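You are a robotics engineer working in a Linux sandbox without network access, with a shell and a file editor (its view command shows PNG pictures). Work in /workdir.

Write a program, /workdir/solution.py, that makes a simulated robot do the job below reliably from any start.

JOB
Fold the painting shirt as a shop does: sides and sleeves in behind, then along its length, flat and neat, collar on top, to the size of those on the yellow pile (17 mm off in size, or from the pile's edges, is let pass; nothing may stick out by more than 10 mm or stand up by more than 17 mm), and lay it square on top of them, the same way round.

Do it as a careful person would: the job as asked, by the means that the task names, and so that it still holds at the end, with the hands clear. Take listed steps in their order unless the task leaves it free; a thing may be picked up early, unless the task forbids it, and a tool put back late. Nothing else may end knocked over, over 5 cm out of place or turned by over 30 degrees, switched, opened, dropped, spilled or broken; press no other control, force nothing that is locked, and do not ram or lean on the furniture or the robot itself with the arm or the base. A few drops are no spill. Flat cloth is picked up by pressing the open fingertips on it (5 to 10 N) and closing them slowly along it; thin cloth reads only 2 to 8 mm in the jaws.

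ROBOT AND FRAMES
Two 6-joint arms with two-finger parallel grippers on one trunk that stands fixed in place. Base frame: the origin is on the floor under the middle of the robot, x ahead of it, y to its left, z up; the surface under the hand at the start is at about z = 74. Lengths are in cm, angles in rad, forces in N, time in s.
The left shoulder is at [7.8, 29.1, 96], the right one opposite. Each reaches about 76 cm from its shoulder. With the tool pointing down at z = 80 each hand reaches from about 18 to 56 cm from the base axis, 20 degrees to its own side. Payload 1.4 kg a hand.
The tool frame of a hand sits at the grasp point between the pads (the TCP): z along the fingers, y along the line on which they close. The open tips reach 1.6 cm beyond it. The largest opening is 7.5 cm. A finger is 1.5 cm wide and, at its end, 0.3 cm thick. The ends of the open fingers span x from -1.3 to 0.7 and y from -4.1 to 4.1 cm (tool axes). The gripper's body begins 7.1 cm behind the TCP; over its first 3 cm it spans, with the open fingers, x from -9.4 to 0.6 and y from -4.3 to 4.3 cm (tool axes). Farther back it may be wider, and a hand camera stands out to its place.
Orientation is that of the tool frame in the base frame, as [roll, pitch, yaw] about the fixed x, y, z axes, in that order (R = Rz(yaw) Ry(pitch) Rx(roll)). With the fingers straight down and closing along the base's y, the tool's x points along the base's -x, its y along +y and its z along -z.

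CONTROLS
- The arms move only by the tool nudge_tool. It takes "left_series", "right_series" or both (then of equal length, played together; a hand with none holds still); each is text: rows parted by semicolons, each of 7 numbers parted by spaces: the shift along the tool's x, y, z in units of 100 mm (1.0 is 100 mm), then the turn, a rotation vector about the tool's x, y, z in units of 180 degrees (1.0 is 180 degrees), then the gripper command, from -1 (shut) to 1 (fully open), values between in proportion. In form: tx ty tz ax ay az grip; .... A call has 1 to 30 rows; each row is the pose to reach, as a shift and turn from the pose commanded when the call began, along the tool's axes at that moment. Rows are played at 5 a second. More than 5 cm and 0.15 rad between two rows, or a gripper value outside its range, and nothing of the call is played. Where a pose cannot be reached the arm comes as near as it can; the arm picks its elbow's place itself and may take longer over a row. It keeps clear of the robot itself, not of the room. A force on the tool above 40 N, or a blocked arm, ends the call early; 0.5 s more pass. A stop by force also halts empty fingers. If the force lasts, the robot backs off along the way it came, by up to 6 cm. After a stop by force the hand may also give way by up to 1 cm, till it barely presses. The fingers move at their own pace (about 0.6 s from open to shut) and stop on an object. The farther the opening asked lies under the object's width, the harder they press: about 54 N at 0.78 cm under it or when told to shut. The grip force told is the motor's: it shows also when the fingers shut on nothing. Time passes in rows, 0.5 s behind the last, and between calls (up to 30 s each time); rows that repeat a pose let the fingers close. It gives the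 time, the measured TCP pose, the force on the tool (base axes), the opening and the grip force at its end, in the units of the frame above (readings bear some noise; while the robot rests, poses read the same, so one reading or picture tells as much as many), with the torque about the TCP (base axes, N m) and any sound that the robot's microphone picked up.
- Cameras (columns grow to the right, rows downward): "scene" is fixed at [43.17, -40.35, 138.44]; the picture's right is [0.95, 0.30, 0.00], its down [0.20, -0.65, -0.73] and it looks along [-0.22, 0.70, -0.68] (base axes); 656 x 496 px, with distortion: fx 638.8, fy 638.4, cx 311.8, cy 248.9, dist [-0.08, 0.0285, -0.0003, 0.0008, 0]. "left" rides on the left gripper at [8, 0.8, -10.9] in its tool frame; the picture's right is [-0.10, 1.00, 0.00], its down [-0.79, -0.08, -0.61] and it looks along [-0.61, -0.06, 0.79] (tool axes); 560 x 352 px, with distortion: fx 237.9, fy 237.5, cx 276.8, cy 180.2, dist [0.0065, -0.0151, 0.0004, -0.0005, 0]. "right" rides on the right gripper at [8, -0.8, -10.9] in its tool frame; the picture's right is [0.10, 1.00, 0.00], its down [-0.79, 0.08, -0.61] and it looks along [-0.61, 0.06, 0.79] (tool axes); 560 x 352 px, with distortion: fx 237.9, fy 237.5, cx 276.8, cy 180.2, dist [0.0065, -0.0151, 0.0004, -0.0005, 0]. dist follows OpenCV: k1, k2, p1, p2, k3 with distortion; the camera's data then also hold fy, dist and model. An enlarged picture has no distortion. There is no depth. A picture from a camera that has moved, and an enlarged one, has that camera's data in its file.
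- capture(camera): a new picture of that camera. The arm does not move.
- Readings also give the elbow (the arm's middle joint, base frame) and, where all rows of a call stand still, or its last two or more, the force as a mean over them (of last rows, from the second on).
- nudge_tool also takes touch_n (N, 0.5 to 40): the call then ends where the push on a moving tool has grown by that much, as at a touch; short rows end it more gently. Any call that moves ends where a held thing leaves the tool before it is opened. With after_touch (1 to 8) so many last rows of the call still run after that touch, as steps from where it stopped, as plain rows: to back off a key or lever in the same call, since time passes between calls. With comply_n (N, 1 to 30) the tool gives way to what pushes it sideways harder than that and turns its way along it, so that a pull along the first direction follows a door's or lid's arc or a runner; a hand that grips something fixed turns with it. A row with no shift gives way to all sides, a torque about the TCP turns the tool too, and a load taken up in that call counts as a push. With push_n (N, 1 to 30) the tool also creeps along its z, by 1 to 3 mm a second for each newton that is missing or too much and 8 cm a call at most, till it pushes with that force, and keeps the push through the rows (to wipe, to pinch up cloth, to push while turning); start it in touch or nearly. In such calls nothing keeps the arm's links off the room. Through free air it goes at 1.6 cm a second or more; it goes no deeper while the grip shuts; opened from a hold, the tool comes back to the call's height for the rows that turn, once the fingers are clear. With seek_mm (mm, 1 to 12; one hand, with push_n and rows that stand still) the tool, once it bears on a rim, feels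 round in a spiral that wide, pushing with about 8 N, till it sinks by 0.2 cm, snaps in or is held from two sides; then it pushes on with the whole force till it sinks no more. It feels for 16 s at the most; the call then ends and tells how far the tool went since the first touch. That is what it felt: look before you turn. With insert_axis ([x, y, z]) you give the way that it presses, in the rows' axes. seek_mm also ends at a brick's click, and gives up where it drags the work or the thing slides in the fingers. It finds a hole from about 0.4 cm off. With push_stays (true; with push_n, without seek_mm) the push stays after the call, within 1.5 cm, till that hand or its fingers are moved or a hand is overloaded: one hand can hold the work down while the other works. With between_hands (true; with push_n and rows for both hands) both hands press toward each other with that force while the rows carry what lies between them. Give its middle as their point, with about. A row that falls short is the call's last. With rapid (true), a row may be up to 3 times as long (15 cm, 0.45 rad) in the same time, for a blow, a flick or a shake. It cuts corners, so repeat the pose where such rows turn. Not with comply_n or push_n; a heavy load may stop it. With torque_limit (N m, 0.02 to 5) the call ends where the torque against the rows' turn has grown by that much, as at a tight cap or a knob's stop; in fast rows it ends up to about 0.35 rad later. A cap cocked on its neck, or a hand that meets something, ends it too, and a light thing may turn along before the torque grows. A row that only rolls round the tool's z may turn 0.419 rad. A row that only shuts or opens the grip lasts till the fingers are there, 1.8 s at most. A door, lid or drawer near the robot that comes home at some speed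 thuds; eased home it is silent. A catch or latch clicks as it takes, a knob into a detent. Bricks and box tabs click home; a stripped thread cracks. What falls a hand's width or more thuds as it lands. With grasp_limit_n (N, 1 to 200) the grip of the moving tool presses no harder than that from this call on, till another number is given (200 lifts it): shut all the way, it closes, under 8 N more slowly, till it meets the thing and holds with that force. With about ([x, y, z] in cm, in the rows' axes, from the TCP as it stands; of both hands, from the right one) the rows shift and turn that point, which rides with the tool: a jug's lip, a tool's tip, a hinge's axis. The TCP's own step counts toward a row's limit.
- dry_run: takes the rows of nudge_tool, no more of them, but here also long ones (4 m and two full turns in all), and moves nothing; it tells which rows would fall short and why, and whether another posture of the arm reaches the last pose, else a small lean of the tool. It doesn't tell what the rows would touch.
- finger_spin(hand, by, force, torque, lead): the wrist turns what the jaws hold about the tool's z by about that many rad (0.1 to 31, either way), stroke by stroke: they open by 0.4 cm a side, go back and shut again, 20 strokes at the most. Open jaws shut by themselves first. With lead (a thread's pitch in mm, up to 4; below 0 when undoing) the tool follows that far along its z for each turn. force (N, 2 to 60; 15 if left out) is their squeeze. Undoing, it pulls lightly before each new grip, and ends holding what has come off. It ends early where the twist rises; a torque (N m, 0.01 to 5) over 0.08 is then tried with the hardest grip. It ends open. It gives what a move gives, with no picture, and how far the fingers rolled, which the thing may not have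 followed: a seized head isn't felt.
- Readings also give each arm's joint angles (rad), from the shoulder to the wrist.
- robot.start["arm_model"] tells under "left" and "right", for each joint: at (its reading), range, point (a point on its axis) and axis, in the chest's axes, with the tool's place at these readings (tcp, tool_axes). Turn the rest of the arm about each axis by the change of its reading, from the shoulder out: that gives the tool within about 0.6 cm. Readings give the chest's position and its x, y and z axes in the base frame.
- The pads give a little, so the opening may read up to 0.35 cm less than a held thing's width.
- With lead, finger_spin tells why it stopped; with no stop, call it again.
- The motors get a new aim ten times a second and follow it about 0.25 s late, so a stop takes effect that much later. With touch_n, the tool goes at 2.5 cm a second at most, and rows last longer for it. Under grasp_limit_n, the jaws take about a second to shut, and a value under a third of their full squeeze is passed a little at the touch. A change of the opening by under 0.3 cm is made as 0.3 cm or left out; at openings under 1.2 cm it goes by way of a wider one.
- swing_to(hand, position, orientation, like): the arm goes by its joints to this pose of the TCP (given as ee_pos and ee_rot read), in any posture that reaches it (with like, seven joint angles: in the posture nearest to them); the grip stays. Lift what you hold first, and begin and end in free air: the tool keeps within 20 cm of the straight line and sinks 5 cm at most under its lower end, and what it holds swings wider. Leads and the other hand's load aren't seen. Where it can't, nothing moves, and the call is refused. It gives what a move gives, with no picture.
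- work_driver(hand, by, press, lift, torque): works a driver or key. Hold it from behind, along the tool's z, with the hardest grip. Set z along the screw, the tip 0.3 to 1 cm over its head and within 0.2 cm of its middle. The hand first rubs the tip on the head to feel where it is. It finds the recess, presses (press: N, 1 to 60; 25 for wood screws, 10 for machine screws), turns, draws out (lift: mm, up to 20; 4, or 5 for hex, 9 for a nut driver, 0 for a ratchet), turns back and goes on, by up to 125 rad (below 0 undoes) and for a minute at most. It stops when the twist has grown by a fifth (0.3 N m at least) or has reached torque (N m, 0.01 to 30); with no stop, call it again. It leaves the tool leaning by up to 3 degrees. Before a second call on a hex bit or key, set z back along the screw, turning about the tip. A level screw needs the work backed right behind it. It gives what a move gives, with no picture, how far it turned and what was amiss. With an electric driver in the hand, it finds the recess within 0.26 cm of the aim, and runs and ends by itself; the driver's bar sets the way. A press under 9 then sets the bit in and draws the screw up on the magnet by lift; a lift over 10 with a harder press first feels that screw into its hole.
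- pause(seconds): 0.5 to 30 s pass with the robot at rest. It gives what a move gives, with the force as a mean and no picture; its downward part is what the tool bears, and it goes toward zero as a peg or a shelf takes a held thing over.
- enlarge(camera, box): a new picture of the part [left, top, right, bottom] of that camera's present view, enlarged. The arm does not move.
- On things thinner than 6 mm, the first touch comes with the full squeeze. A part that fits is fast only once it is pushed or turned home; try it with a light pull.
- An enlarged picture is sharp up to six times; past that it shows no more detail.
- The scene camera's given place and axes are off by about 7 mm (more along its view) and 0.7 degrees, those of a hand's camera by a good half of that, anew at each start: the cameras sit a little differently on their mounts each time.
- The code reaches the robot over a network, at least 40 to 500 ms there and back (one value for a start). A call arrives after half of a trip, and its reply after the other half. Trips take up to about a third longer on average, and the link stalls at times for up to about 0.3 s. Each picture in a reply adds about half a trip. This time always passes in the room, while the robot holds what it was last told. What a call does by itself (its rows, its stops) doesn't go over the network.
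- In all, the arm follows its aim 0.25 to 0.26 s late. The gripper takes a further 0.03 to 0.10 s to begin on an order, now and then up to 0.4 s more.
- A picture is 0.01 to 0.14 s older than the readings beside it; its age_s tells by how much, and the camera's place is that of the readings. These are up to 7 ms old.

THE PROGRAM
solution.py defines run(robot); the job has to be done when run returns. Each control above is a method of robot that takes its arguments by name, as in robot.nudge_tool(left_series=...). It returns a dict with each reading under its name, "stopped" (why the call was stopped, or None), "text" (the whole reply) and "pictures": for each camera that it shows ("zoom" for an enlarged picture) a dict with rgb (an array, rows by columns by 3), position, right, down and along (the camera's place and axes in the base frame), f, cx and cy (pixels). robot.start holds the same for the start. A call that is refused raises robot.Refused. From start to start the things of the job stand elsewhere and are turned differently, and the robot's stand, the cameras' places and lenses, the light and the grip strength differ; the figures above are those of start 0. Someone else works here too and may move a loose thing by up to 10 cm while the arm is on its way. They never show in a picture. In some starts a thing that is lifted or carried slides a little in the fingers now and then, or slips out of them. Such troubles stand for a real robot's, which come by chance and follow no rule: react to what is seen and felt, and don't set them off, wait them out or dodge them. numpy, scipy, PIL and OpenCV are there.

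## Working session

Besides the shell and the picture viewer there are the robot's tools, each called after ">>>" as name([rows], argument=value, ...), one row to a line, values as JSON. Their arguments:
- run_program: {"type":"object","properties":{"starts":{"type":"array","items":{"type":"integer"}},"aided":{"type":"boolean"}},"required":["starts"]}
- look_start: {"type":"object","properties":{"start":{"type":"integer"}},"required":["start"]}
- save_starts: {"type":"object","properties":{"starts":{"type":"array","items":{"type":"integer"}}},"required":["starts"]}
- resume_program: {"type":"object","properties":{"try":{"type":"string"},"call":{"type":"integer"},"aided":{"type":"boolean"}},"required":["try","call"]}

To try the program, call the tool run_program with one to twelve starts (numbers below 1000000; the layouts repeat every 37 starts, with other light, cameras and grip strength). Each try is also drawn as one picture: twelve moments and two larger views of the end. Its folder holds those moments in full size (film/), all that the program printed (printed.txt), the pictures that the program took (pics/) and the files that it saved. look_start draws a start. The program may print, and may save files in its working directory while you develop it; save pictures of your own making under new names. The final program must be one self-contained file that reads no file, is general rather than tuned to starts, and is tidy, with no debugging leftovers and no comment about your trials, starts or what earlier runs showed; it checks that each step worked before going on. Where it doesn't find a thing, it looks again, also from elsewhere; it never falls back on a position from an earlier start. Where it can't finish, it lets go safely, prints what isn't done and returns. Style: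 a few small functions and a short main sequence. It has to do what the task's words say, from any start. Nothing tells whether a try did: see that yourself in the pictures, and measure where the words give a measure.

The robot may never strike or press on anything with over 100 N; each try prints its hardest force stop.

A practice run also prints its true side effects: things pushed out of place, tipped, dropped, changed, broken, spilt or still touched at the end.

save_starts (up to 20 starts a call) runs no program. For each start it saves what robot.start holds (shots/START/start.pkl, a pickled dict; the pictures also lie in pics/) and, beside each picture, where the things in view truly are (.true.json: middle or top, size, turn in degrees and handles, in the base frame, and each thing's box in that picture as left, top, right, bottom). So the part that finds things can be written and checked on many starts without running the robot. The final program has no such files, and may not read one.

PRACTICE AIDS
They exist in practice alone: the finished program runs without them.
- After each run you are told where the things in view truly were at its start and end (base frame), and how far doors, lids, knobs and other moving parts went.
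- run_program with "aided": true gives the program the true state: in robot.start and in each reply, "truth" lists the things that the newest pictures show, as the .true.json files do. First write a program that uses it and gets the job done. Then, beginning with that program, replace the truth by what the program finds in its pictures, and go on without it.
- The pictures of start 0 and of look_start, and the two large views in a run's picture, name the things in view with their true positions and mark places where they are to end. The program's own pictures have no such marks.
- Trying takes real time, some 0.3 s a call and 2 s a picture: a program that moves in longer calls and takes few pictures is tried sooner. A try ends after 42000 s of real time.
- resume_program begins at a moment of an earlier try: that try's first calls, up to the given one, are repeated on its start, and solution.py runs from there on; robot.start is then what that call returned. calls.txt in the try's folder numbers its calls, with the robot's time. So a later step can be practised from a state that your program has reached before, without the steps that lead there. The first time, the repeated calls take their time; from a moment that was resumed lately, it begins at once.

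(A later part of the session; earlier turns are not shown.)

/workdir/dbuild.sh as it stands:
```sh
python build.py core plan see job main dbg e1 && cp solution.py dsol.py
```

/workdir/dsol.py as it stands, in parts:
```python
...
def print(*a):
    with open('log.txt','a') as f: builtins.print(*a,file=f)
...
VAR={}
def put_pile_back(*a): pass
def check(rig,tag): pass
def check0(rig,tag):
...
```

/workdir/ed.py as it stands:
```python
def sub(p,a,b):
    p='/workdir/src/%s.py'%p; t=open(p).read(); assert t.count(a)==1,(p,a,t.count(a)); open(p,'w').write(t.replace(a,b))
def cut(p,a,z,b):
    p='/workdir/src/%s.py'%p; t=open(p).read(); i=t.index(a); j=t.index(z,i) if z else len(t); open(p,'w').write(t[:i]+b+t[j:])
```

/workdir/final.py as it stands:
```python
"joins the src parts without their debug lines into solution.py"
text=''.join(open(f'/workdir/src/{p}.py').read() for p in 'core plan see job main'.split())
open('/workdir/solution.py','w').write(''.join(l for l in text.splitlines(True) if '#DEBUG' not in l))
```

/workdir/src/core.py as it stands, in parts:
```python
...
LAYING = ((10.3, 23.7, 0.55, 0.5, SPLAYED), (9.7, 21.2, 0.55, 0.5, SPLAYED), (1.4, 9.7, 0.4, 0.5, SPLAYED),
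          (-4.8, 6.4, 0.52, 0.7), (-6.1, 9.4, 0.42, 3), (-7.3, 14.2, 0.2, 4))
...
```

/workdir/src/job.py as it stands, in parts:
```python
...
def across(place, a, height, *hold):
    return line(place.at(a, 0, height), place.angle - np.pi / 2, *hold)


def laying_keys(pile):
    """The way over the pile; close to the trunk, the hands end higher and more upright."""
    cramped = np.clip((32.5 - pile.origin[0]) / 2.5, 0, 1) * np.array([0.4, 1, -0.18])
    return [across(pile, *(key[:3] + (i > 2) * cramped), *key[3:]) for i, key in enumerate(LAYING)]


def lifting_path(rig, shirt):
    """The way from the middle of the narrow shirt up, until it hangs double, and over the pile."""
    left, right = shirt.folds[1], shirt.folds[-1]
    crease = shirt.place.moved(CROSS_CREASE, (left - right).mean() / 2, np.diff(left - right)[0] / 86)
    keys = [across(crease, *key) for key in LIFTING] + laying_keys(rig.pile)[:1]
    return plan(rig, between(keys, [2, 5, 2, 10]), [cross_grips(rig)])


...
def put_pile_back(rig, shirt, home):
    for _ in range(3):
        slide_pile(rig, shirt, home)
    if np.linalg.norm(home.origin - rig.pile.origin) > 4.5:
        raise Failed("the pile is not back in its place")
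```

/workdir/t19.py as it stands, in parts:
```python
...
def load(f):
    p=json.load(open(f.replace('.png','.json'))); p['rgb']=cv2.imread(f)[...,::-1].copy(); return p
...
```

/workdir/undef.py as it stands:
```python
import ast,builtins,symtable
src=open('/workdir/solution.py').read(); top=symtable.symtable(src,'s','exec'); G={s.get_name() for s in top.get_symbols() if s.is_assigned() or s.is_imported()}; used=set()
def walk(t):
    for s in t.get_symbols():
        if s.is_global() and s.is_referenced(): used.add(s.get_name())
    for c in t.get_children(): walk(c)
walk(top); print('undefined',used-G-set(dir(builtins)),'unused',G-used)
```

```bash
cd /workdir && python - <<'E'
from ed import *
cut('job','def laying_keys(pile):','def lifting_path','''def laying_keys(pile):
    return [across(pile, *key) for key in LAYING]


''')
sub('e1','def put_pile_back(*a): pass\n','')
E
cat ed.py; grep -n -B1 -A8 "def laying_keys" src/job.py; bash dbuild.sh; python undef.py; export OMP_NUM_THREADS=1; nproc; (python mock.py $(seq 0 9) > m0.txt & python mock.py $(seq 10 18) > m1.txt & python mock.py $(seq 19 27) > m2.txt & python mock.py $(seq 28 36) > m3.txt; wait); cat m?.txt | cut -c1-330
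```

```text
def sub(p,a,b):
    p='/workdir/src/%s.py'%p; t=open(p).read(); assert t.count(a)==1,(p,a,t.count(a)); open(p,'w').write(t.replace(a,b))
def cut(p,a,z,b):
    p='/workdir/src/%s.py'%p; t=open(p).read(); i=t.index(a); j=t.index(z,i) if z else len(t); open(p,'w').write(t[:i]+b+t[j:])
85-
86:def laying_keys(pile):
87-    return [across(pile, *key) for key in LAYING]
88-
89-
90-def lifting_path(rig, shirt):
91-    """The way from the middle of the narrow shirt up, until it hangs double, and over the pile."""
92-    left, right = shirt.folds[1], shirt.folds[-1]
93-    crease = shirt.place.moved(CROSS_CREASE, (left - right).mean() / 2, np.diff(left - right)[0] / 86)
94-    keys = [across(crease, *key) for key in LIFTING] + laying_keys(rig.pile)[:1]
undefined {'STATE'} unused {'true_frame', 'snap', 'resume_rig', 'sides', 'check0'}
1

 0 0.8/1.2@23 g4 | 0.9/1.5@9 g5 | push to (36.9 -25.9 -4) | 0.0/0.0@0 | 0.0/0.1@12 g8 | 0.6/0.6@0 g5 | 0.0/0.1@12 g8 | 0.0/0.0@14 | push to (34.3 -35.6 -26) | 0.0/0.0@18 | 
 1 1.2/1.3@6 g4 | 1.0/1.4@9 g4 | push to (41.5 -30.2 20) | 0.0/0.1@23 | 0.0/0.1@12 g8 | 0.6/0.6@0 g5 | 0.0/0.1@12 g8 | 0.0/0.0@14 | push to (42.2 -46.2 -15) | 0.0/0.0@23 | 
 2 1.1/1.4@6 g4 | 1.0/1.6@9 g5 | push to (33.2 -35.5 3) | 0.0/0.0@0 | 0.1/0.1@12 g8 | 0.6/0.6@0 g5 | 0.1/0.1@12 g8 | 0.0/0.0@7 | push to (33.9 -48.5 3) | 0.0/0.0@0 | 
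 3 1.1/1.6@6 g4 | 1.0/1.5@9 g5 | push to (38.0 -33.2 11) | 0.0/0.0@0 | 0.0/0.1@12 g8 | 0.6/0.6@0 g5 | 0.0/0.1@12 g8 | 0.0/0.0@14 | push to (37.2 -46.2 -18) | 0.0/0.0@0 | 
 4 travel via left [-0.06  0.59  1.35  1.16  1.14  1.7 ] [-0.45 -0.01  1.85  1.18  0.85  1.4 ] | travel via left [-0.06  0.59  1.35  1.16  1.14  1.7 ] [-0.43  0.52  2.08  0.48  0.61  1.7 ] | 1.4/2.2@6 g3 | 1.2/1.4@9 g4 | 0.0/0.1@12 g8 | 0.6/0.6@0 g5 | 0.0/0.1@12 g8 | 0.0/0.0@14 | 
 5 1.5/1.9@6 g4 | 1.3/1.7@10 g2 | push to (42.9 -29.5 15) | 0.0/0.1@25 | 0.0/0.1@12 g8 | 0.6/0.6@0 g5 | 0.0/0.1@12 g8 | 0.0/0.0@14 | push to (40.9 -48.4 -27) | 0.0/0.0@25 | 
 6 1.4/1.7@20 g2 | 1.0/1.7@9 g4 | push to (44.4 -28.5 15) | 0.0/0.1@18 | 0.0/0.1@12 g8 | 0.6/0.6@0 g5 | 0.0/0.1@12 g8 | 0.0/0.0@14 | push to (45.1 -38.5 -7) | 0.0/0.0@18 | 
 7 travel via left [-0.52 -0.32  2.11  1.25  0.83  1.4 ] [-0.46  0.3   2.43  0.37  0.61  1.7 ] | 1.4/1.8@6 g3 | 0.9/1.4@9 g5 | 0.0/0.1@12 g8 | 0.6/0.6@0 g5 | 0.0/0.1@12 g8 | 0.0/0.0@11 | 
 8 0.3/1.2@8 g4 | 0.9/1.4@9 g5 | push to (39.0 -29.6 2) | 0.0/0.0@0 | 0.0/0.1@12 g8 | 0.6/0.6@0 g5 | 0.0/0.1@12 g8 | 0.0/0.0@14 | push to (34.8 -45.0 -33) | 0.0/0.0@23 | 
 9 1.7/1.7@0 g2 | 1.1/1.8@9 g4 | 0.0/0.1@12 g8 | 0.6/0.6@0 g5 | 0.0/0.1@12 g8 | 0.0/0.0@14 | 
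 10 1.4/1.5@6 g3 | 1.0/1.6@9 g5 | 0.2/0.2@0 g8 | 0.6/0.6@0 g5 | 0.3/0.3@0 g8 | 0.0/0.0@14 | 
 11 1.5/2.0@21 g3 | 1.1/1.9@9 g4 | push to (49.0 -21.6 9) | 0.3/0.3@0 | 0.0/0.1@12 g8 | 0.6/0.6@0 g5 | 0.0/0.1@12 g8 | 0.1/0.2@11 | push to (50.6 -31.5 9) | 0.0/0.0@0 | 
 12 1.6/1.6@0 g2 | 0.9/1.6@9 g5 | push to (44.7 -28.2 9) | 0.0/0.0@20 | 0.1/0.1@12 g8 | 0.6/0.6@0 g5 | 0.1/0.1@12 g8 | 0.0/0.0@14 | push to (43.4 -41.1 -20) | 0.0/0.0@20 | 
 13 1.1/1.6@20 g3 | 1.1/1.6@9 g4 | push to (36.6 -32.6 15) | 0.1/0.1@0 | 0.0/0.1@12 g8 | 0.6/0.6@0 g5 | 0.0/0.1@12 g8 | 0.0/0.0@14 | push to (38.8 -42.4 10) | 0.0/0.0@0 | 
 14 1.1/1.3@22 g3 | 1.1/1.5@9 g4 | push to (49.0 -20.4 14) | 0.0/0.2@30 | 0.0/0.1@12 g8 | 1.0/1.0@0 g3 | 0.0/0.1@12 g8 | 0.1/0.2@14 | push to (46.2 -45.2 -27) | 0.0/0.3@30 | 
 15 1.4/1.4@0 g2 | 1.0/1.6@9 g5 | push to (36.4 -33.1 14) | 0.0/0.0@0 | 0.0/0.1@12 g8 | 0.6/0.6@0 g5 | 0.0/0.1@12 g8 | 0.0/0.0@14 | push to (38.0 -46.0 0) | 0.0/0.0@0 | 
 16 1.2/1.4@22 g4 | 1.0/1.6@9 g4 | 0.0/0.5@13 g8 | 0.6/0.6@0 g5 | 0.0/0.6@14 g8 | 0.0/0.0@7 | 
 17 0.6/1.2@6 g5 | 0.9/1.4@9 g5 | push to (36.8 -33.3 10) | 0.0/0.0@0 | 0.0/0.1@12 g8 | 0.6/0.6@0 g5 | 0.0/0.1@12 g8 | 0.0/0.0@14 | push to (35.7 -46.3 -19) | 0.0/0.0@0 | 
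 18 1.4/1.9@23 g2 | 1.2/1.8@9 g2 | push to (45.8 -25.8 13) | 0.0/0.1@18 | 0.0/0.1@12 g8 | 0.6/0.6@0 g5 | 0.0/0.1@12 g8 | 0.0/0.1@14 | push to (46.1 -35.8 -9) | 0.0/0.0@18 | 
 19 1.2/1.6@23 g3 | 1.2/1.8@9 g4 | push to (38.7 -33.4 14) | 0.3/0.3@0 | 0.0/0.1@12 g8 | 0.6/0.6@0 g5 | 0.0/0.1@12 g8 | 0.0/0.0@14 | push to (41.5 -43.0 19) | 0.0/0.0@0 | 
 20 travel via left [-0.65 -0.43  2.2   1.34  0.81  1.4 ] [-0.54  0.22  2.53  0.41  0.61  1.7 ] | 1.3/1.8@8 g3 | 0.9/1.2@9 g4 | push to (36.9 -32.4 9) | 0.0/0.0@0 | 0.0/0.1@12 g8 | 0.6/0.6@0 g5 | 0.0/0.1@12 g8 | 0.0/0.0@14 | push to (37.2 -36.4 0) | 0.0/0.0@0 | 
 21 1.1/1.3@6 g4 | 1.0/1.5@9 g5 | push to (40.0 -31.3 19) | 0.2/0.2@0 | 0.0/0.1@12 g8 | 0.6/0.6@0 g5 | 0.0/0.1@12 g8 | 0.0/0.0@14 | push to (41.6 -35.0 28) | 0.0/0.0@0 | 
 22 1.2/1.4@22 g3 | 1.0/1.6@9 g5 | push to (36.2 -30.5 -3) | 0.0/0.0@0 | 0.0/0.1@12 g8 | 0.6/0.6@0 g5 | 0.0/0.1@12 g8 | 0.0/0.0@14 | push to (33.8 -40.2 -25) | 0.0/0.0@16 | 
 23 1.0/1.3@22 g4 | 1.0/1.5@9 g5 | 0.0/0.5@13 g8 | 0.6/0.6@0 g5 | 0.0/0.6@13 g8 | 0.0/0.1@7 | 
 24 0.8/1.2@9 g4 | 0.9/1.4@9 g5 | push to (31.0 -29.4 -8) | 0.0/0.0@0 | push to (31.8 -22.4 -5) | 0.0/0.0@0 | 0.0/0.8@14 g8 | 0.6/0.6@0 g5 | 0.0/0.8@13 g8 | 0.0/0.1@6 | push to (30.9 -36.4 7) | 0.0/0.0@0 | 
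 25 0.9/1.2@23 g4 | 1.0/1.4@9 g4 | push to (35.3 -33.5 10) | 0.0/0.0@0 | 0.0/0.1@12 g8 | 0.6/0.6@0 g5 | 0.0/0.1@12 g8 | 0.0/0.0@14 | push to (36.5 -40.4 10) | 0.0/0.0@0 | 
 26 1.3/1.4@6 g3 | 1.0/1.6@9 g5 | push to (31.7 -33.7 -3) | 0.0/0.0@0 | 0.0/0.7@13 g8 | 0.6/0.6@0 g5 | 0.0/0.9@13 g8 | 0.0/0.1@7 | push to (32.2 -40.7 12) | 0.0/0.0@13 | 
 27 1.2/1.6@20 g3 | 1.0/1.6@9 g5 | push to (39.1 -31.1 16) | 0.0/0.0@0 | 0.0/0.1@12 g8 | 0.6/0.6@0 g5 | 0.0/0.1@12 g8 | 0.0/0.0@14 | push to (40.0 -41.1 -6) | 0.0/0.0@0 | 
 28 1.5/1.7@6 g2 | 1.0/1.8@9 g4 | push to (36.7 -35.3 11) | 0.1/0.1@0 | 0.1/0.1@12 g8 | 0.6/0.6@0 g5 | 0.1/0.1@12 g8 | 0.0/0.0@14 | push to (38.5 -42.1 19) | 0.0/0.0@0 | 
 29 0.8/1.2@23 g5 | 0.9/1.4@9 g5 | push to (34.4 -28.0 -7) | 0.0/0.0@0 | 0.0/0.1@12 g8 | 0.6/0.6@0 g5 | 0.0/0.1@12 g8 | 0.0/0.0@14 | push to (32.7 -34.8 -22) | 0.0/0.0@13 | 
 30 1.3/1.4@6 g3 | 1.0/1.5@9 g5 | push to (34.4 -34.1 10) | 0.0/0.0@0 | 0.0/0.1@12 g8 | 0.6/0.6@0 g5 | 0.0/0.1@12 g8 | 0.0/0.0@14 | push to (34.8 -38.1 3) | 0.0/0.0@0 | 
 31 1.2/1.4@22 g4 | 1.0/1.6@9 g5 | 0.1/0.1@12 g8 | 0.6/0.6@0 g5 | 0.1/0.1@0 g8 | 0.0/0.0@14 | 
 32 0.9/1.3@22 g4 | 1.0/1.5@9 g4 | push to (37.0 -29.4 6) | 0.0/0.0@0 | 0.0/0.1@12 g8 | 0.6/0.6@0 g5 | 0.0/0.1@12 g8 | 0.0/0.0@14 | push to (33.8 -45.1 -29) | 0.0/0.0@21 | 
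 33 1.0/1.5@6 g4 | 1.0/1.6@9 g5 | push to (34.6 -33.4 13) | 0.0/0.0@0 | 0.0/0.1@12 g8 | 0.6/0.6@0 g5 | 0.0/0.1@12 g8 | 0.0/0.0@14 | push to (35.3 -43.4 -4) | 0.0/0.0@0 | 
 34 1.5/1.5@0 g4 | 0.9/1.6@9 g5 | push to (36.8 -30.2 -3) | 0.0/0.0@0 | 0.0/0.1@12 g8 | 0.6/0.6@0 g5 | 0.0/0.1@12 g8 | 0.0/0.0@14 | push to (35.5 -37.1 -18) | 0.0/0.0@13 | 
 35 1.2/1.5@6 g4 | 1.2/1.7@9 g4 | push to (41.7 -28.1 0) | 0.0/0.0@0 | 0.1/0.1@12 g8 | 0.6/0.6@0 g5 | 0.1/0.1@12 g8 | 0.0/0.0@14 | push to (40.8 -35.0 -15) | 0.0/0.0@15 | 
 36 1.7/1.9@20 g2 | 1.3/2.0@9 g3 | push to (41.2 -29.6 18) | 0.4/0.4@0 | 0.0/0.1@12 g8 | 0.6/0.6@0 g5 | 0.0/0.1@12 g8 | 0.0/0.0@14 | push to (44.7 -39.0 23) | 0.0/0.0@0 | 
```

```bash
cd /workdir && python final.py && python -c "import solution" && grep -c DEBUG solution.py; wc solution.py; cp solution.py old/final_064.py; cp -r src old/v16; cat un.py
```

```text
0
 1185  6841 53638 solution.py
"un.py RUN: the last two hand pictures of each unaided try, rectified and centred on the packet"
import sys,glob,json,cv2,numpy as np,dsol as s
from fin import rect
from scipy import ndimage as ndi
k,h=9,15; A=[];B=[]
for d in sorted(glob.glob(f'/workdir/runs/{sys.argv[1]}_*')):
    fs=sorted(glob.glob(d+'/pics/*_right.png')+glob.glob(d+'/pics/*_left.png'))[-2:]; out=[]
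    for f in fs:
        p=json.load(open(f[:-3]+'json')); p['rgb']=cv2.imread(f)[...,::-1].copy(); cam=s.given_pose(p)
        e=s.on_plane(s.eye_sights(p),cam,80.2); F=s.Frame(*np.median(e,0)[:2],0)
        for i in range(3):
            im=rect(cam,p,F,79.3,k,h+3*(i==0)); m=ndi.binary_fill_holes(s.colours(dict(rgb=im[...,::-1]))[0]); l=ndi.label(m)[0]; m=ndi.binary_erosion(l==l[l.shape[0]//2,l.shape[1]//2])
            (x,y),(w,L),a=cv2.minAreaRect(np.argwhere(m)[:,::-1].astype(np.float32))
            while a>45: a,w,L=a-90,L,w
            while a<-45: a,w,L=a+90,L,w
            if i<2: F=F.moved((l.shape[0]/2-y)/k,(l.shape[1]/2-x)/k,-np.radians(a))
        for g,c in ((0,(0,0,255)),(1.7,(255,255,255))): cv2.rectangle(im,(int((h-1-9.45-g)*k),int((h-11.45-g)*k)),(int((h-1+9.45+g)*k),int((h+11.45+g)*k)),c)
        cv2.putText(im,'%s W%.1f L%.1f a%.0f'%(d.split('start')[-1],w/k,L/k,np.degrees(F.angle)),(2,12),0,.45,(0,0,0),1); out.append(im)
    A.append(out[0]); B.append(out[1])
for X in (A,B): X+=[A[0]*0]*(-len(X)%6)
cv2.imwrite('/workdir/pics/U.png',np.vstack([np.hstack(X[i:i+6]) for i in range(0,len(A),6) for X in ((A,B) if len(sys.argv)>2 else (A,))]))
```

>>> run_program(starts=[1170,1171,1172,1173,1174,1175,1176,1177,1178,1179,1180,1181])

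```text
start 1170: the program ran to its end; ended at 267 s after 137 calls; force stops 0; side effects: none; picture: runs/064_start1170/film.png
truly, at the start (base frame, cm): painting shirt middle [43.9, 2.6, 74.2], its own corners (two of the hem, then the upper outer ends) [[18.6, 15.8, 74.2], [23.3, -17.2, 74.2], [58.8, -20.8, 74.3], [51.7, 29.2, 74.3]], the middle of its top edge [64.0, 5.4, 74.2], 100% lying open; folded painting shirt middle [31.0, -32.5, 77.1], turned -90.0 degrees; folded painting shirt middle [32.0, -32.1, 75.0], turned -92.0 degrees
truly, at the end (base frame, cm): painting shirt middle [30.1, -32.5, 79.4], its own corners (two of the hem, then the upper outer ends) [[39.8, -29.7, 78.3], [39.7, -35.2, 78.6], [32.8, -27.2, 80.0], [33.3, -39.2, 79.4]], the middle of its top edge [41.2, -32.6, 78.4], 25% lying open; folded painting shirt middle [31.0, -32.5, 77.1], turned -90.0 degrees; folded painting shirt middle [32.0, -32.1, 75.0], turned -92.0 degrees
The pile with the shirt on it measures 22.5 by 17.4 cm.

start 1171: the program ran to its end; ended at 297 s after 186 calls; force stops 0; side effects: none; picture: runs/064_start1171/film.png
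truly, at the start (base frame, cm): painting shirt middle [47.0, 6.8, 74.2], its own corners (two of the hem, then the upper outer ends) [[20.0, 16.0, 74.2], [29.7, -15.9, 74.2], [65.3, -14.0, 74.3], [50.6, 34.3, 74.3]], the middle of its top edge [66.4, 12.7, 74.2], 100% lying open; folded painting shirt middle [29.8, -37.6, 77.1], turned -81.0 degrees; folded painting shirt middle [30.9, -36.4, 75.0], turned -83.0 degrees
truly, at the end (base frame, cm): painting shirt middle [29.6, -38.8, 79.3], its own corners (two of the hem, then the upper outer ends) [[39.2, -35.7, 78.9], [38.9, -40.5, 78.4], [33.3, -34.0, 79.4], [33.2, -44.2, 80.0]], the middle of its top edge [40.3, -37.7, 78.4], 26% lying open; folded painting shirt middle [30.1, -37.6, 77.1], turned -84.0 degrees; folded painting shirt middle [31.4, -36.7, 75.0], turned -84.0 degrees
The pile with the shirt on it measures 22.1 by 18.4 cm.

start 1172: the program ran to its end; ended at 285 s after 162 calls; force stops 0; side effects: none; picture: runs/064_start1172/film.png
truly, at the start (base frame, cm): painting shirt middle [43.1, 6.0, 74.2], its own corners (two of the hem, then the upper outer ends) [[17.0, 17.6, 74.2], [23.8, -15.0, 74.2], [59.5, -16.3, 74.3], [49.2, 33.1, 74.3]], the middle of its top edge [63.0, 10.2, 74.2], 100% lying open; folded painting shirt middle [35.4, -41.6, 77.1], turned -77.0 degrees; folded painting shirt middle [36.5, -40.3, 75.0], turned -80.0 degrees
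truly, at the end (base frame, cm): painting shirt middle [34.8, -41.5, 79.3], its own corners (two of the hem, then the upper outer ends) [[44.0, -36.5, 78.6], [45.0, -42.4, 78.3], [36.5, -37.3, 79.4], [38.7, -45.5, 79.1]], the middle of its top edge [45.0, -39.5, 78.3], 26% lying open; folded painting shirt middle [35.3, -41.2, 77.1], turned -80.0 degrees; folded painting shirt middle [36.4, -40.2, 75.0], turned -80.0 degrees
The pile with the shirt on it measures 22.3 by 18.3 cm.

start 1173: the program ran to its end; ended at 327 s after 190 calls; force stops 0; side effects: none; picture: runs/064_start1173/film.png
truly, at the start (base frame, cm): painting shirt middle [43.3, 2.0, 74.2], its own corners (two of the hem, then the upper outer ends) [[21.4, 20.2, 74.2], [19.1, -13.0, 74.2], [53.0, -24.0, 74.3], [56.5, 26.3, 74.3]], the middle of its top edge [63.5, 0.5, 74.2], 100% lying open; folded painting shirt middle [31.2, -41.9, 77.1], turned -75.0 degrees; folded painting shirt middle [32.2, -40.7, 75.0], turned -78.0 degrees
truly, at the end (base frame, cm): painting shirt middle [31.6, -41.0, 79.3], its own corners (two of the hem, then the upper outer ends) [[39.8, -38.0, 78.6], [40.1, -42.3, 78.5], [33.9, -37.1, 79.5], [36.5, -48.0, 79.4]], the middle of its top edge [43.6, -39.2, 77.8], 26% lying open; folded painting shirt middle [31.9, -41.3, 77.1], turned -78.0 degrees; folded painting shirt middle [33.1, -40.2, 75.0], turned -78.0 degrees
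The pile with the shirt on it measures 22.7 by 19.2 cm.

start 1174: the program ran to its end; ended at 288 s after 165 calls; force stops 0; side effects: none; picture: runs/064_start1174/film.png
truly, at the start (base frame, cm): painting shirt middle [46.9, 2.2, 74.2], its own corners (two of the hem, then the upper outer ends) [[22.5, 17.0, 74.2], [25.2, -16.2, 74.2], [60.4, -22.0, 74.3], [56.3, 28.3, 74.3]], the middle of its top edge [67.1, 3.9, 74.2], 100% lying open; folded painting shirt middle [39.0, -41.1, 77.1], turned -93.0 degrees; folded painting shirt middle [40.0, -41.1, 75.0], turned -96.0 degrees
truly, at the end (base frame, cm): painting shirt middle [38.8, -41.1, 79.3], its own corners (two of the hem, then the upper outer ends) [[48.8, -38.1, 78.7], [48.6, -44.1, 78.7], [42.1, -38.6, 79.5], [41.0, -48.3, 79.1]], the middle of its top edge [50.0, -41.7, 78.3], 25% lying open; folded painting shirt middle [39.6, -40.9, 77.1], turned -97.0 degrees; folded painting shirt middle [40.6, -41.2, 75.0], turned -97.0 degrees
The pile with the shirt on it measures 22.4 by 17.8 cm.

start 1175: the program ran to its end; ended at 280 s after 164 calls; force stops 0; side effects: none; picture: runs/064_start1175/film.png
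truly, at the start (base frame, cm): painting shirt middle [43.6, 4.6, 74.2], its own corners (two of the hem, then the upper outer ends) [[23.1, 24.5, 74.2], [18.3, -8.5, 74.2], [51.2, -22.0, 74.3], [58.6, 27.9, 74.3]], the middle of its top edge [63.7, 1.7, 74.2], 100% lying open; folded painting shirt middle [37.7, -42.9, 77.1], turned -68.0 degrees; folded painting shirt middle [38.5, -42.1, 75.0], turned -71.0 degrees
truly, at the end (base frame, cm): painting shirt middle [35.9, -43.8, 79.4], its own corners (two of the hem, then the upper outer ends) [[45.5, -39.1, 78.5], [45.5, -43.3, 78.9], [38.0, -38.9, 79.6], [40.2, -49.8, 79.4]], the middle of its top edge [46.7, -42.4, 78.4], 26% lying open; folded painting shirt middle [37.4, -42.5, 77.1], turned -72.0 degrees; folded painting shirt middle [38.4, -41.9, 75.0], turned -72.0 degrees
The pile with the shirt on it measures 22.6 by 19.9 cm.

start 1176: the program ran to its end; ended at 315 s after 168 calls; force stops 0; side effects: none; picture: runs/064_start1176/film.png
truly, at the start (base frame, cm): painting shirt middle [43.9, 6.8, 74.2], its own corners (two of the hem, then the upper outer ends) [[17.6, 17.9, 74.2], [25.0, -14.6, 74.2], [60.7, -15.2, 74.3], [49.4, 34.0, 74.3]], the middle of its top edge [63.7, 11.4, 74.2], 100% lying open; folded painting shirt middle [31.8, -35.1, 77.1], turned -109.0 degrees; folded painting shirt middle [32.7, -34.8, 75.0], turned -112.0 degrees
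truly, at the end (base frame, cm): painting shirt middle [32.2, -34.5, 79.3], its own corners (two of the hem, then the upper outer ends) [[41.6, -36.5, 79.2], [40.2, -41.1, 78.7], [36.1, -30.8, 79.5], [34.5, -41.6, 79.5]], the middle of its top edge [42.9, -38.0, 78.4], 26% lying open; folded painting shirt middle [32.8, -34.8, 77.1], turned -107.0 degrees; folded painting shirt middle [33.7, -35.1, 75.0], turned -108.0 degrees
The pile with the shirt on it measures 22.8 by 18.2 cm.

start 1177: the program ran to its end; ended at 312 s after 166 calls; force stops 0; side effects: none; picture: runs/064_start1177/film.png
truly, at the start (base frame, cm): painting shirt middle [43.3, -2.7, 74.2], its own corners (two of the hem, then the upper outer ends) [[20.9, 14.9, 74.2], [19.5, -18.4, 74.2], [53.7, -28.4, 74.3], [55.8, 22.0, 74.3]], the middle of its top edge [63.6, -3.6, 74.2], 100% lying open; folded painting shirt middle [33.6, -38.9, 77.1], turned -84.0 degrees; folded painting shirt middle [34.8, -38.1, 75.0], turned -86.0 degrees
truly, at the end (base frame, cm): painting shirt middle [33.2, -39.0, 79.4], its own corners (two of the hem, then the upper outer ends) [[42.1, -36.4, 78.6], [41.1, -40.1, 78.7], [37.2, -32.7, 79.7], [36.1, -45.1, 79.3]], the middle of its top edge [45.2, -38.2, 78.3], 27% lying open; folded painting shirt middle [33.6, -38.5, 77.1], turned -87.0 degrees; folded painting shirt middle [34.9, -38.0, 75.0], turned -87.0 degrees
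The pile with the shirt on it measures 23.3 by 18.2 cm.

start 1178: the program ran to its end; ended at 263 s after 143 calls; force stops 0; side effects: none; picture: runs/064_start1178/film.png
truly, at the start (base frame, cm): painting shirt middle [46.0, 4.4, 74.2], its own corners (two of the hem, then the upper outer ends) [[21.5, 19.0, 74.2], [24.4, -14.2, 74.2], [59.6, -19.8, 74.3], [55.3, 30.5, 74.3]], the middle of its top edge [66.2, 6.1, 74.2], 100% lying open; folded painting shirt middle [37.5, -32.8, 77.1], turned -84.0 degrees; folded painting shirt middle [38.7, -32.0, 75.0], turned -87.0 degrees
truly, at the end (base frame, cm): painting shirt middle [36.1, -33.0, 79.3], its own corners (two of the hem, then the upper outer ends) [[46.5, -29.5, 78.5], [46.4, -36.0, 78.7], [37.9, -28.2, 79.5], [39.6, -39.4, 79.1]], the middle of its top edge [47.3, -32.1, 78.3], 26% lying open; folded painting shirt middle [37.5, -32.8, 77.1], turned -84.0 degrees; folded painting shirt middle [38.7, -32.0, 75.0], turned -87.0 degrees
The pile with the shirt on it measures 22.2 by 18.2 cm.

start 1179: the program ran to its end; ended at 286 s after 173 calls; force stops 0; side effects: none; picture: runs/064_start1179/film.png
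truly, at the start (base frame, cm): painting shirt middle [45.7, 1.2, 74.2], its own corners (two of the hem, then the upper outer ends) [[19.7, 13.0, 74.2], [26.3, -19.7, 74.2], [61.9, -21.2, 74.3], [51.9, 28.2, 74.2]], the middle of its top edge [65.6, 5.2, 74.2], 100% lying open; folded painting shirt middle [33.0, -45.5, 77.1], turned -117.0 degrees; folded painting shirt middle [33.8, -45.1, 75.0], turned -119.0 degrees
truly, at the end (base frame, cm): painting shirt middle [33.8, -45.5, 79.3], its own corners (two of the hem, then the upper outer ends) [[43.1, -46.3, 78.9], [40.5, -51.0, 78.9], [39.9, -42.1, 79.7], [34.6, -53.2, 79.7]], the middle of its top edge [44.6, -50.7, 78.2], 27% lying open; folded painting shirt middle [34.3, -45.9, 77.1], turned -118.0 degrees; folded painting shirt middle [35.1, -45.6, 75.0], turned -119.0 degrees
The pile with the shirt on it measures 22.7 by 18.5 cm.

start 1180: the program ran to its end; ended at 275 s after 173 calls; force stops 0; side effects: none; picture: runs/064_start1180/film.png
truly, at the start (base frame, cm): painting shirt middle [47.6, -4.3, 74.2], its own corners (two of the hem, then the upper outer ends) [[22.2, 8.6, 74.2], [27.2, -24.3, 74.2], [62.8, -27.5, 74.3], [55.1, 22.4, 74.3]], the middle of its top edge [67.7, -1.2, 74.2], 100% lying open; folded painting shirt middle [34.3, -43.5, 77.1], turned -92.0 degrees; folded painting shirt middle [35.3, -43.4, 75.0], turned -94.0 degrees
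truly, at the end (base frame, cm): painting shirt middle [34.0, -43.1, 79.4], its own corners (two of the hem, then the upper outer ends) [[44.2, -41.4, 78.6], [43.1, -46.3, 78.6], [38.4, -38.6, 79.7], [36.7, -49.6, 80.0]], the middle of its top edge [44.3, -43.8, 78.3], 25% lying open; folded painting shirt middle [34.5, -42.9, 77.1], turned -95.0 degrees; folded painting shirt middle [35.6, -43.2, 75.0], turned -96.0 degrees
The pile with the shirt on it measures 22.3 by 17.9 cm.

start 1181: the program ran to its end; ended at 282 s after 162 calls; force stops 0; side effects: none; picture: runs/064_start1181/film.png
truly, at the start (base frame, cm): painting shirt middle [43.5, 11.1, 74.2], its own corners (two of the hem, then the upper outer ends) [[17.1, 22.0, 74.2], [24.8, -10.4, 74.2], [60.5, -10.8, 74.3], [48.9, 38.3, 74.3]], the middle of its top edge [63.2, 15.8, 74.2], 100% lying open; folded painting shirt middle [34.5, -37.1, 77.1], turned -106.0 degrees; folded painting shirt middle [35.5, -37.1, 75.0], turned -109.0 degrees
truly, at the end (base frame, cm): painting shirt middle [34.7, -36.6, 79.4], its own corners (two of the hem, then the upper outer ends) [[44.3, -33.8, 78.4], [42.3, -39.8, 79.1], [38.5, -32.4, 79.7], [37.8, -42.7, 79.5]], the middle of its top edge [45.6, -40.2, 78.3], 27% lying open; folded painting shirt middle [35.3, -36.9, 77.1], turned -106.0 degrees; folded painting shirt middle [36.2, -37.3, 75.0], turned -107.0 degrees
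The pile with the shirt on it measures 23.0 by 18.7 cm.
```

```bash
cd /workdir && OMP_NUM_THREADS=1 python un.py 064 both
```

```text
(no output)
```

View /workdir/pics/U.png

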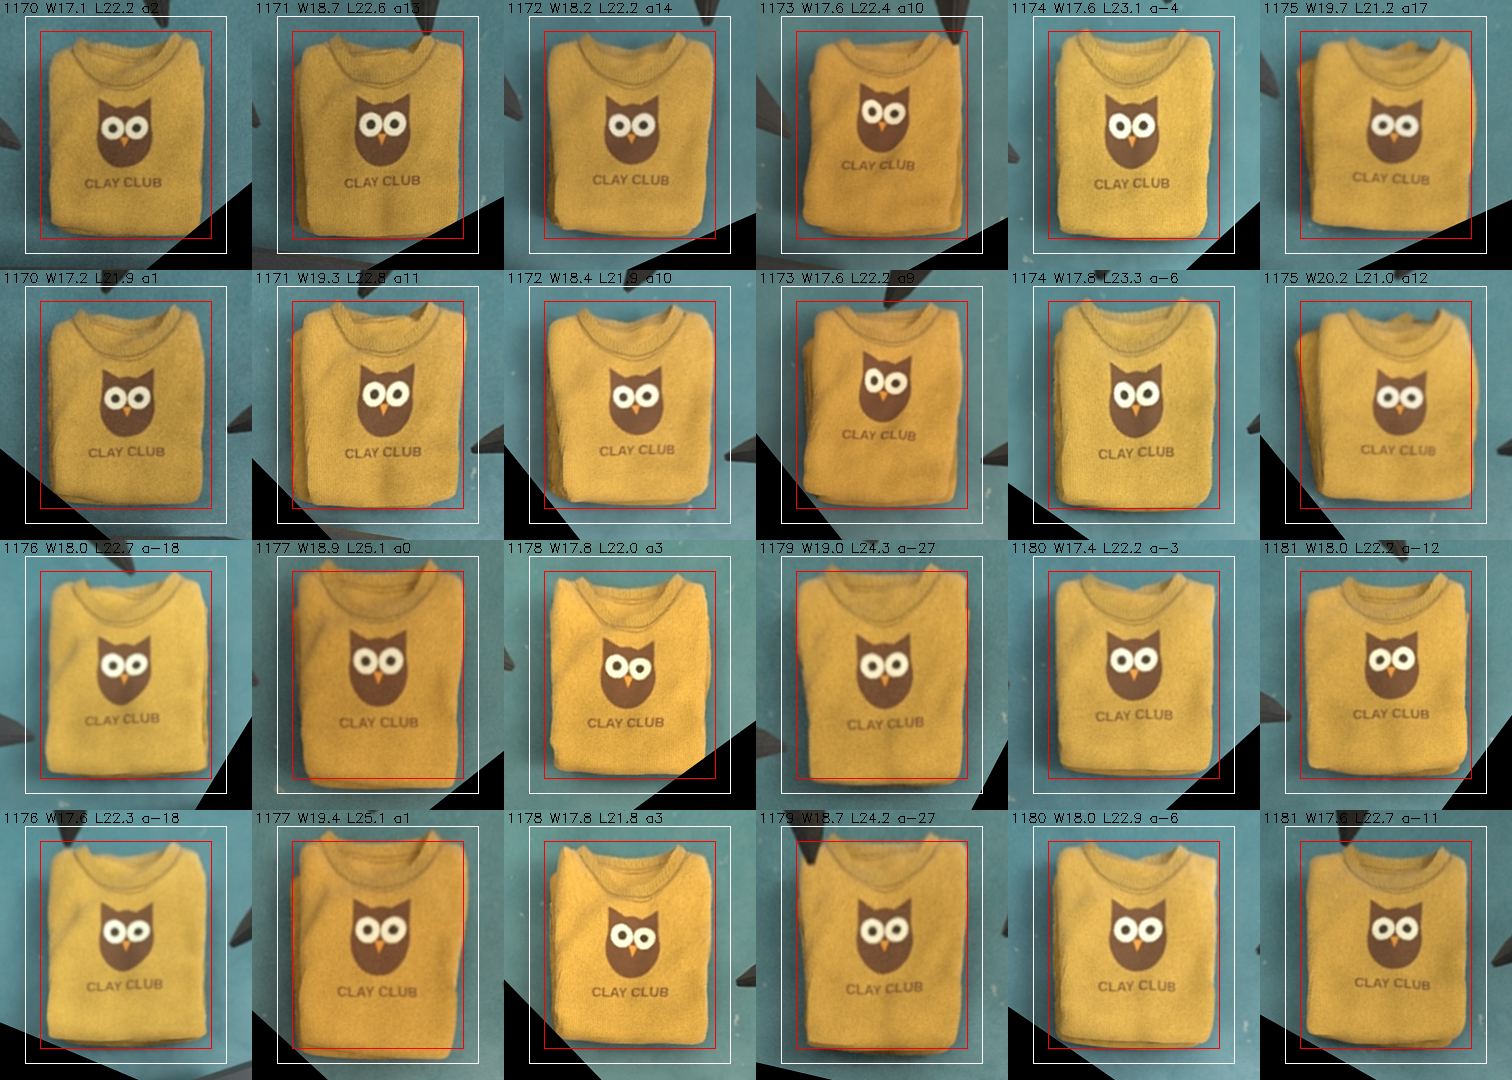

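```bash
cd /workdir && cat cor.py; python - <<'E'
import pickle,glob
d=sorted(glob.glob('runs/062_*'))[0]
for t in pickle.load(open(d+'/views_E.pkl','rb'))[0][1]['truth']: print(t)
E
for r in 059 061 062; do OMP_NUM_THREADS=1 python cor.py $r E; done
```

```text
"cor.py RUN TAG: true corners of the packet in the true top slab's frame"
import sys,glob,pickle,numpy as np, dsol as s
from itertools import chain
allv=[]
for f in sorted(glob.glob(f'/workdir/runs/{sys.argv[1]}_*/views_{sys.argv[2]}.pkl')):
    T=pickle.load(open(f,'rb'))[0][1]['truth']; t=[t for t in T if t['name']=='painting shirt'][0]
    p=max([t for t in T if t['name'].startswith('folded')],key=lambda t:t['centre'][2]); F=s.Frame(*p['centre'][:2],np.radians(p['yaw']+90))
    c=F.local(np.array(t['corners'])); c=c[np.argsort(np.arctan2(c[:,1],c[:,0]))][[3,0,2,1]]; o=F.local(np.array(t['own_corners']+[t['neck']]))
    v=np.r_[c.ravel(),o.ravel(),t['top_z']-78.2]; allv.append(v)
    fm=lambda v:'fold %5.1f %4.1f %5.1f %5.1f | top %4.1f %4.1f %4.1f %5.1f | hem %3.0f %3.0f %3.0f %3.0f | sl %2.0f %2.0f %2.0f %2.0f | n %4.1f %4.1f | H %.1f'%tuple(v)
    print('%3s'%f.split('/')[-2].split('start')[1],fm(v),open(f.rsplit('/',1)[0]+'/log.txt').readline().strip().replace("'",'').replace(' ','')[:22])
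print('avg',fm(np.mean(allv,0))); print(' sd',fm(np.std(allv,0)))
{'name': 'painting shirt', 'centre': [43.5, -28.7, 79.3], 'corners': [[32.4, -23.0, 79.8], [35.9, -38.7, 78.7], [57.3, -32.4, 77.7], [52.3, -18.6, 78.5]], 'top_z': 81.2, 'own_corners': [[52.2, -22.9, 78.9], [52.9, -32.1, 78.6], [44.9, -24.7, 79.4], [47.9, -33.1, 79.8]], 'lies_open': 0.26, 'neck': [55.0, -27.3, 78.3]}
{'name': 'folded painting shirt', 'centre': [44.0, -28.7, 77.1], 'size': [18.9, 22.9, 2.1], 'yaw': -77.0, 'tilt': 0, 'foot_top_z': [76.1, 78.2]}
{'name': 'folded painting shirt', 'centre': [45.1, -27.8, 75.0], 'size': [18.9, 22.9, 2.1], 'yaw': -78.0, 'tilt': 0, 'foot_top_z': [73.8, 76.2]}
1134 fold  -9.8  8.5 -10.2  -9.3 | top  9.2  9.9 10.9  -7.9 | hem   6   2   6  -1 | sl  3  7  3 -0 | n 10.4  0.0 | H 4.4 {bite:(7.3,7.3),up:3.2
1145 fold  -9.6  8.2  -9.8  -8.3 | top 11.6  7.8 11.8  -8.2 | hem   9   1   9  -3 | sl  4  3  3 -6 | n 11.9 -0.2 | H 3.2 {bite:(5,7.3),up:4.5,d
1146 fold -11.2  7.6 -10.0 -10.1 | top  8.8  7.9 10.1  -9.0 | hem   8   2   8  -2 | sl  0  4  2 -6 | n  9.5 -1.8 | H 3.1 {bite:(5,7.3),up:4.5,d
1149 fold -10.3  8.8 -12.1  -7.3 | top 10.4  8.1  9.8  -8.9 | hem   8   0   6  -3 | sl  3  6  2 -8 | n 10.6  0.1 | H 3.0 {bite:(7.3,7.3),up:3.2
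1151 fold  -9.5  8.6  -9.6  -7.8 | top 11.5  8.0 10.3  -8.3 | hem   9   2   9  -3 | sl  3  7  4 -5 | n 11.3 -0.5 | H 3.2 {bite:(7.3,7.3),up:4.5
1156 fold -10.2  8.5 -10.1  -8.8 | top  9.2  9.5 10.9  -8.1 | hem   8   2   7  -1 | sl  2  7  3 -4 | n  9.7 -0.4 | H 3.1 {bite:(5,7.3),up:4.5,d
1158 fold -10.9  8.2 -11.8  -7.6 | top  9.8  8.7 10.8  -7.2 | hem   8   2   5  -0 | sl  3  6  3 -6 | n 10.5  0.6 | H 3.0 {bite:(7.3,7.3),up:3.2
1161 fold -10.6  7.4  -9.3  -9.0 | top 10.0  7.6 10.8  -8.4 | hem   9   4  10  -2 | sl  2  4  3 -6 | n 10.7 -1.1 | H 2.9 {bite:(7.3,7.3),up:4.5
1162 fold -10.5  6.9  -9.6  -9.3 | top 10.2  8.1 11.7  -7.8 | hem   8   4   7  -0 | sl  3  6  3 -6 | n 11.0  0.1 | H 3.0 {bite:(7.3,7.3),up:3.2
1163 fold -10.9  8.6 -11.2  -7.5 | top  9.9  9.1 11.2  -6.9 | hem   7   1   7  -1 | sl  3  6  2 -5 | n 10.8  1.1 | H 2.9 {bite:(5,7.3),up:4.5,d
1165 fold  -9.0  8.1 -10.7  -8.3 | top 10.2  8.7 10.8  -8.2 | hem   9   1   5  -3 | sl  4  6  3 -4 | n 11.0 -0.1 | H 3.2 {bite:(7.3,7.3),up:4.5
1169 fold  -9.8  7.9 -11.0  -7.5 | top 10.0  8.0  9.4 -10.9 | hem   9   1   8  -3 | sl  3  3  5 -5 | n 10.0 -3.0 | H 2.9 {bite:(7.3,7.3),up:4.5
avg fold -10.2  8.1 -10.4  -8.4 | top 10.1  8.4 10.7  -8.3 | hem   8   2   7  -2 | sl  3  5  3 -5 | n 10.6 -0.4 | H 3.2
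 sd fold   0.6  0.5   0.9   0.9 | top  0.8  0.7  0.7   1.0 | hem   1   1   1   1 | sl  1  1  1  2 | n  0.7  1.1 | H 0.4
5032 fold -10.8  7.8  -9.4  -9.1 | top  8.9  9.3 11.5  -7.1 | hem   9   2   9  -0 | sl  2  4  3 -5 | n 10.4  0.5 | H 3.1 {}
5033 fold -11.0  7.1 -10.0  -9.0 | top  8.3 10.2 10.6  -8.1 | hem   9   4  10  -2 | sl  2  5  5 -5 | n 10.3 -0.4 | H 2.8 {LAYING:((12.7,22.5,0.
5035 fold -10.5  7.0  -9.4  -9.0 | top  9.5  9.4 11.6  -6.5 | hem  10   4   9  -4 | sl  2  6  4 -6 | n 10.7  1.5 | H 3.1 {LAYING:((12.7,22.5,0.
5037 fold  -9.8  7.9 -10.1  -8.3 | top  9.6  7.9 10.2  -8.4 | hem  11   3  10  -3 | sl  1  4  2 -5 | n 10.4 -0.7 | H 2.9 {LAYING:((12.7,22.5,0.
5038 fold -10.8  7.8  -9.9  -9.0 | top  8.9  8.8  9.6  -8.7 | hem   9   4  10  -3 | sl  1  4  3 -6 | n  9.9 -1.0 | H 3.2 {}
5039 fold -10.4  7.9 -10.0  -8.1 | top 10.6  7.4  8.2  -9.9 | hem  10   2  10  -1 | sl  4  5  2 -5 | n 10.4 -0.4 | H 2.9 {LAYING:((12.7,22.5,0.
5040 fold -10.4  7.8  -9.9  -8.6 | top  9.7  9.3 10.2  -9.3 | hem   9   3  10  -3 | sl  3  6  5 -5 | n 10.7 -0.5 | H 2.6 {}
5042 fold -11.0  7.9 -10.3  -8.2 | top  8.9  9.7 10.4  -8.1 | hem   9   3   7  -1 | sl  2  5  3 -5 | n  9.8 -0.1 | H 2.8 {}
5045 fold -10.6  7.6  -9.2  -8.7 | top  9.3  9.6 10.7  -8.1 | hem  10   5  11  -3 | sl  2  4  4 -5 | n 10.3  0.7 | H 2.8 {LAYING:((12.7,22.5,0.
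5049 fold -10.7  7.7 -10.5  -8.6 | top  9.1  7.8  9.6  -8.6 | hem   8   2  10  -1 | sl  2  5  1 -7 | n  9.9 -0.6 | H 3.2 {LAYING:((12.7,22.5,0.
5051 fold  -9.3  8.1  -9.8  -8.2 | top 10.0  8.5 10.5  -8.0 | hem  12   3  11  -2 | sl  2  3  3 -7 | n 10.7  0.7 | H 3.0 {LAYING:((12.7,22.5,0.
5056 fold -10.6  8.0  -9.1  -7.8 | top  9.6  9.8 10.7  -7.2 | hem  10   2   9  -4 | sl  2  5  3 -4 | n 10.9  1.9 | H 3.3 {}
avg fold -10.5  7.7  -9.8  -8.6 | top  9.4  9.0 10.3  -8.2 | hem  10   3  10  -2 | sl  2  5  3 -5 | n 10.4  0.1 | H 3.0
 sd fold   0.5  0.3   0.4   0.4 | top  0.6  0.9  0.9   0.9 | hem   1   1   1   1 | sl  1  1  1  1 | n  0.3  0.9 | H 0.2
5044 fold -10.0  8.2 -10.1  -7.9 | top 10.4  8.0 12.1  -6.6 | hem   9   4   8  -5 | sl  2  4  3 -5 | n 11.0 -1.1 | H 3.0 None
5048 fold -10.5  8.0 -10.0  -8.9 | top  8.9  9.4 10.9  -8.3 | hem   8   3   8  -3 | sl  2  5  2 -4 | n 10.6 -0.3 | H 3.0 None
5052 fold -11.7  5.9 -11.3  -9.1 | top  8.8  6.2  7.6 -11.0 | hem   7  -0   9  -2 | sl  2  4  2 -8 | n  9.0 -2.5 | H 2.8 None
5053 fold -11.3  7.6 -10.2  -8.6 | top  9.4  8.7 10.0  -9.1 | hem   9   5   9  -3 | sl  4  5  3 -6 | n 10.3 -0.2 | H 2.8 None
5055 fold -10.1  8.4 -11.2  -7.6 | top 10.0  7.5 10.4  -8.4 | hem   8   2   6  -3 | sl  2  3  3 -7 | n  9.9 -1.4 | H 3.4 None
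5057 fold  -9.7  8.3 -10.7  -8.1 | top  9.9  8.2  9.3 -10.0 | hem   9   3   8  -3 | sl  3  5  3 -5 | n  9.7 -2.4 | H 3.1 None
5058 fold  -8.5  8.2  -9.9  -8.3 | top 11.9  7.8 11.0 -10.3 | hem   8   3   8  -3 | sl  5  4  6 -4 | n 12.0 -2.3 | H 3.5 None
5060 fold -10.1  8.4 -11.1  -7.8 | top 10.9  7.1 10.6  -9.2 | hem   8   5   7  -4 | sl  3  4  1 -7 | n 11.2 -1.0 | H 3.6 None
5061 fold -10.2  7.5  -9.9  -8.8 | top 10.2  6.8 10.2  -8.7 | hem   9   4   9  -3 | sl  2  4  1 -7 | n  9.1 -1.1 | H 3.2 None
5063 fold -11.4  7.9 -10.7  -7.8 | top  9.1  9.7 10.2  -7.6 | hem   8   3   8  -3 | sl  4  7  2 -5 | n 10.1  1.4 | H 2.7 None
5073 fold -10.2  8.2  -9.8  -8.6 | top 10.4  7.5  8.8  -9.1 | hem   9   4  10  -4 | sl  3  3  3 -5 | n 10.0 -0.5 | H 2.9 None
5093 fold -10.7  6.6 -10.7  -8.6 | top  9.3  8.2 10.8  -8.7 | hem   9   1   9  -3 | sl  2  4  2 -6 | n 10.3 -0.7 | H 3.2 None
avg fold -10.4  7.8 -10.5  -8.3 | top  9.9  7.9 10.2  -8.9 | hem   8   3   8  -3 | sl  3  4  3 -6 | n 10.3 -1.0 | H 3.1
 sd fold   0.8  0.7   0.5   0.5 | top  0.9  1.0  1.1   1.1 | hem   1   1   1   1 | sl  1  1  1  1 | n  0.8  1.0 | H 0.3
```

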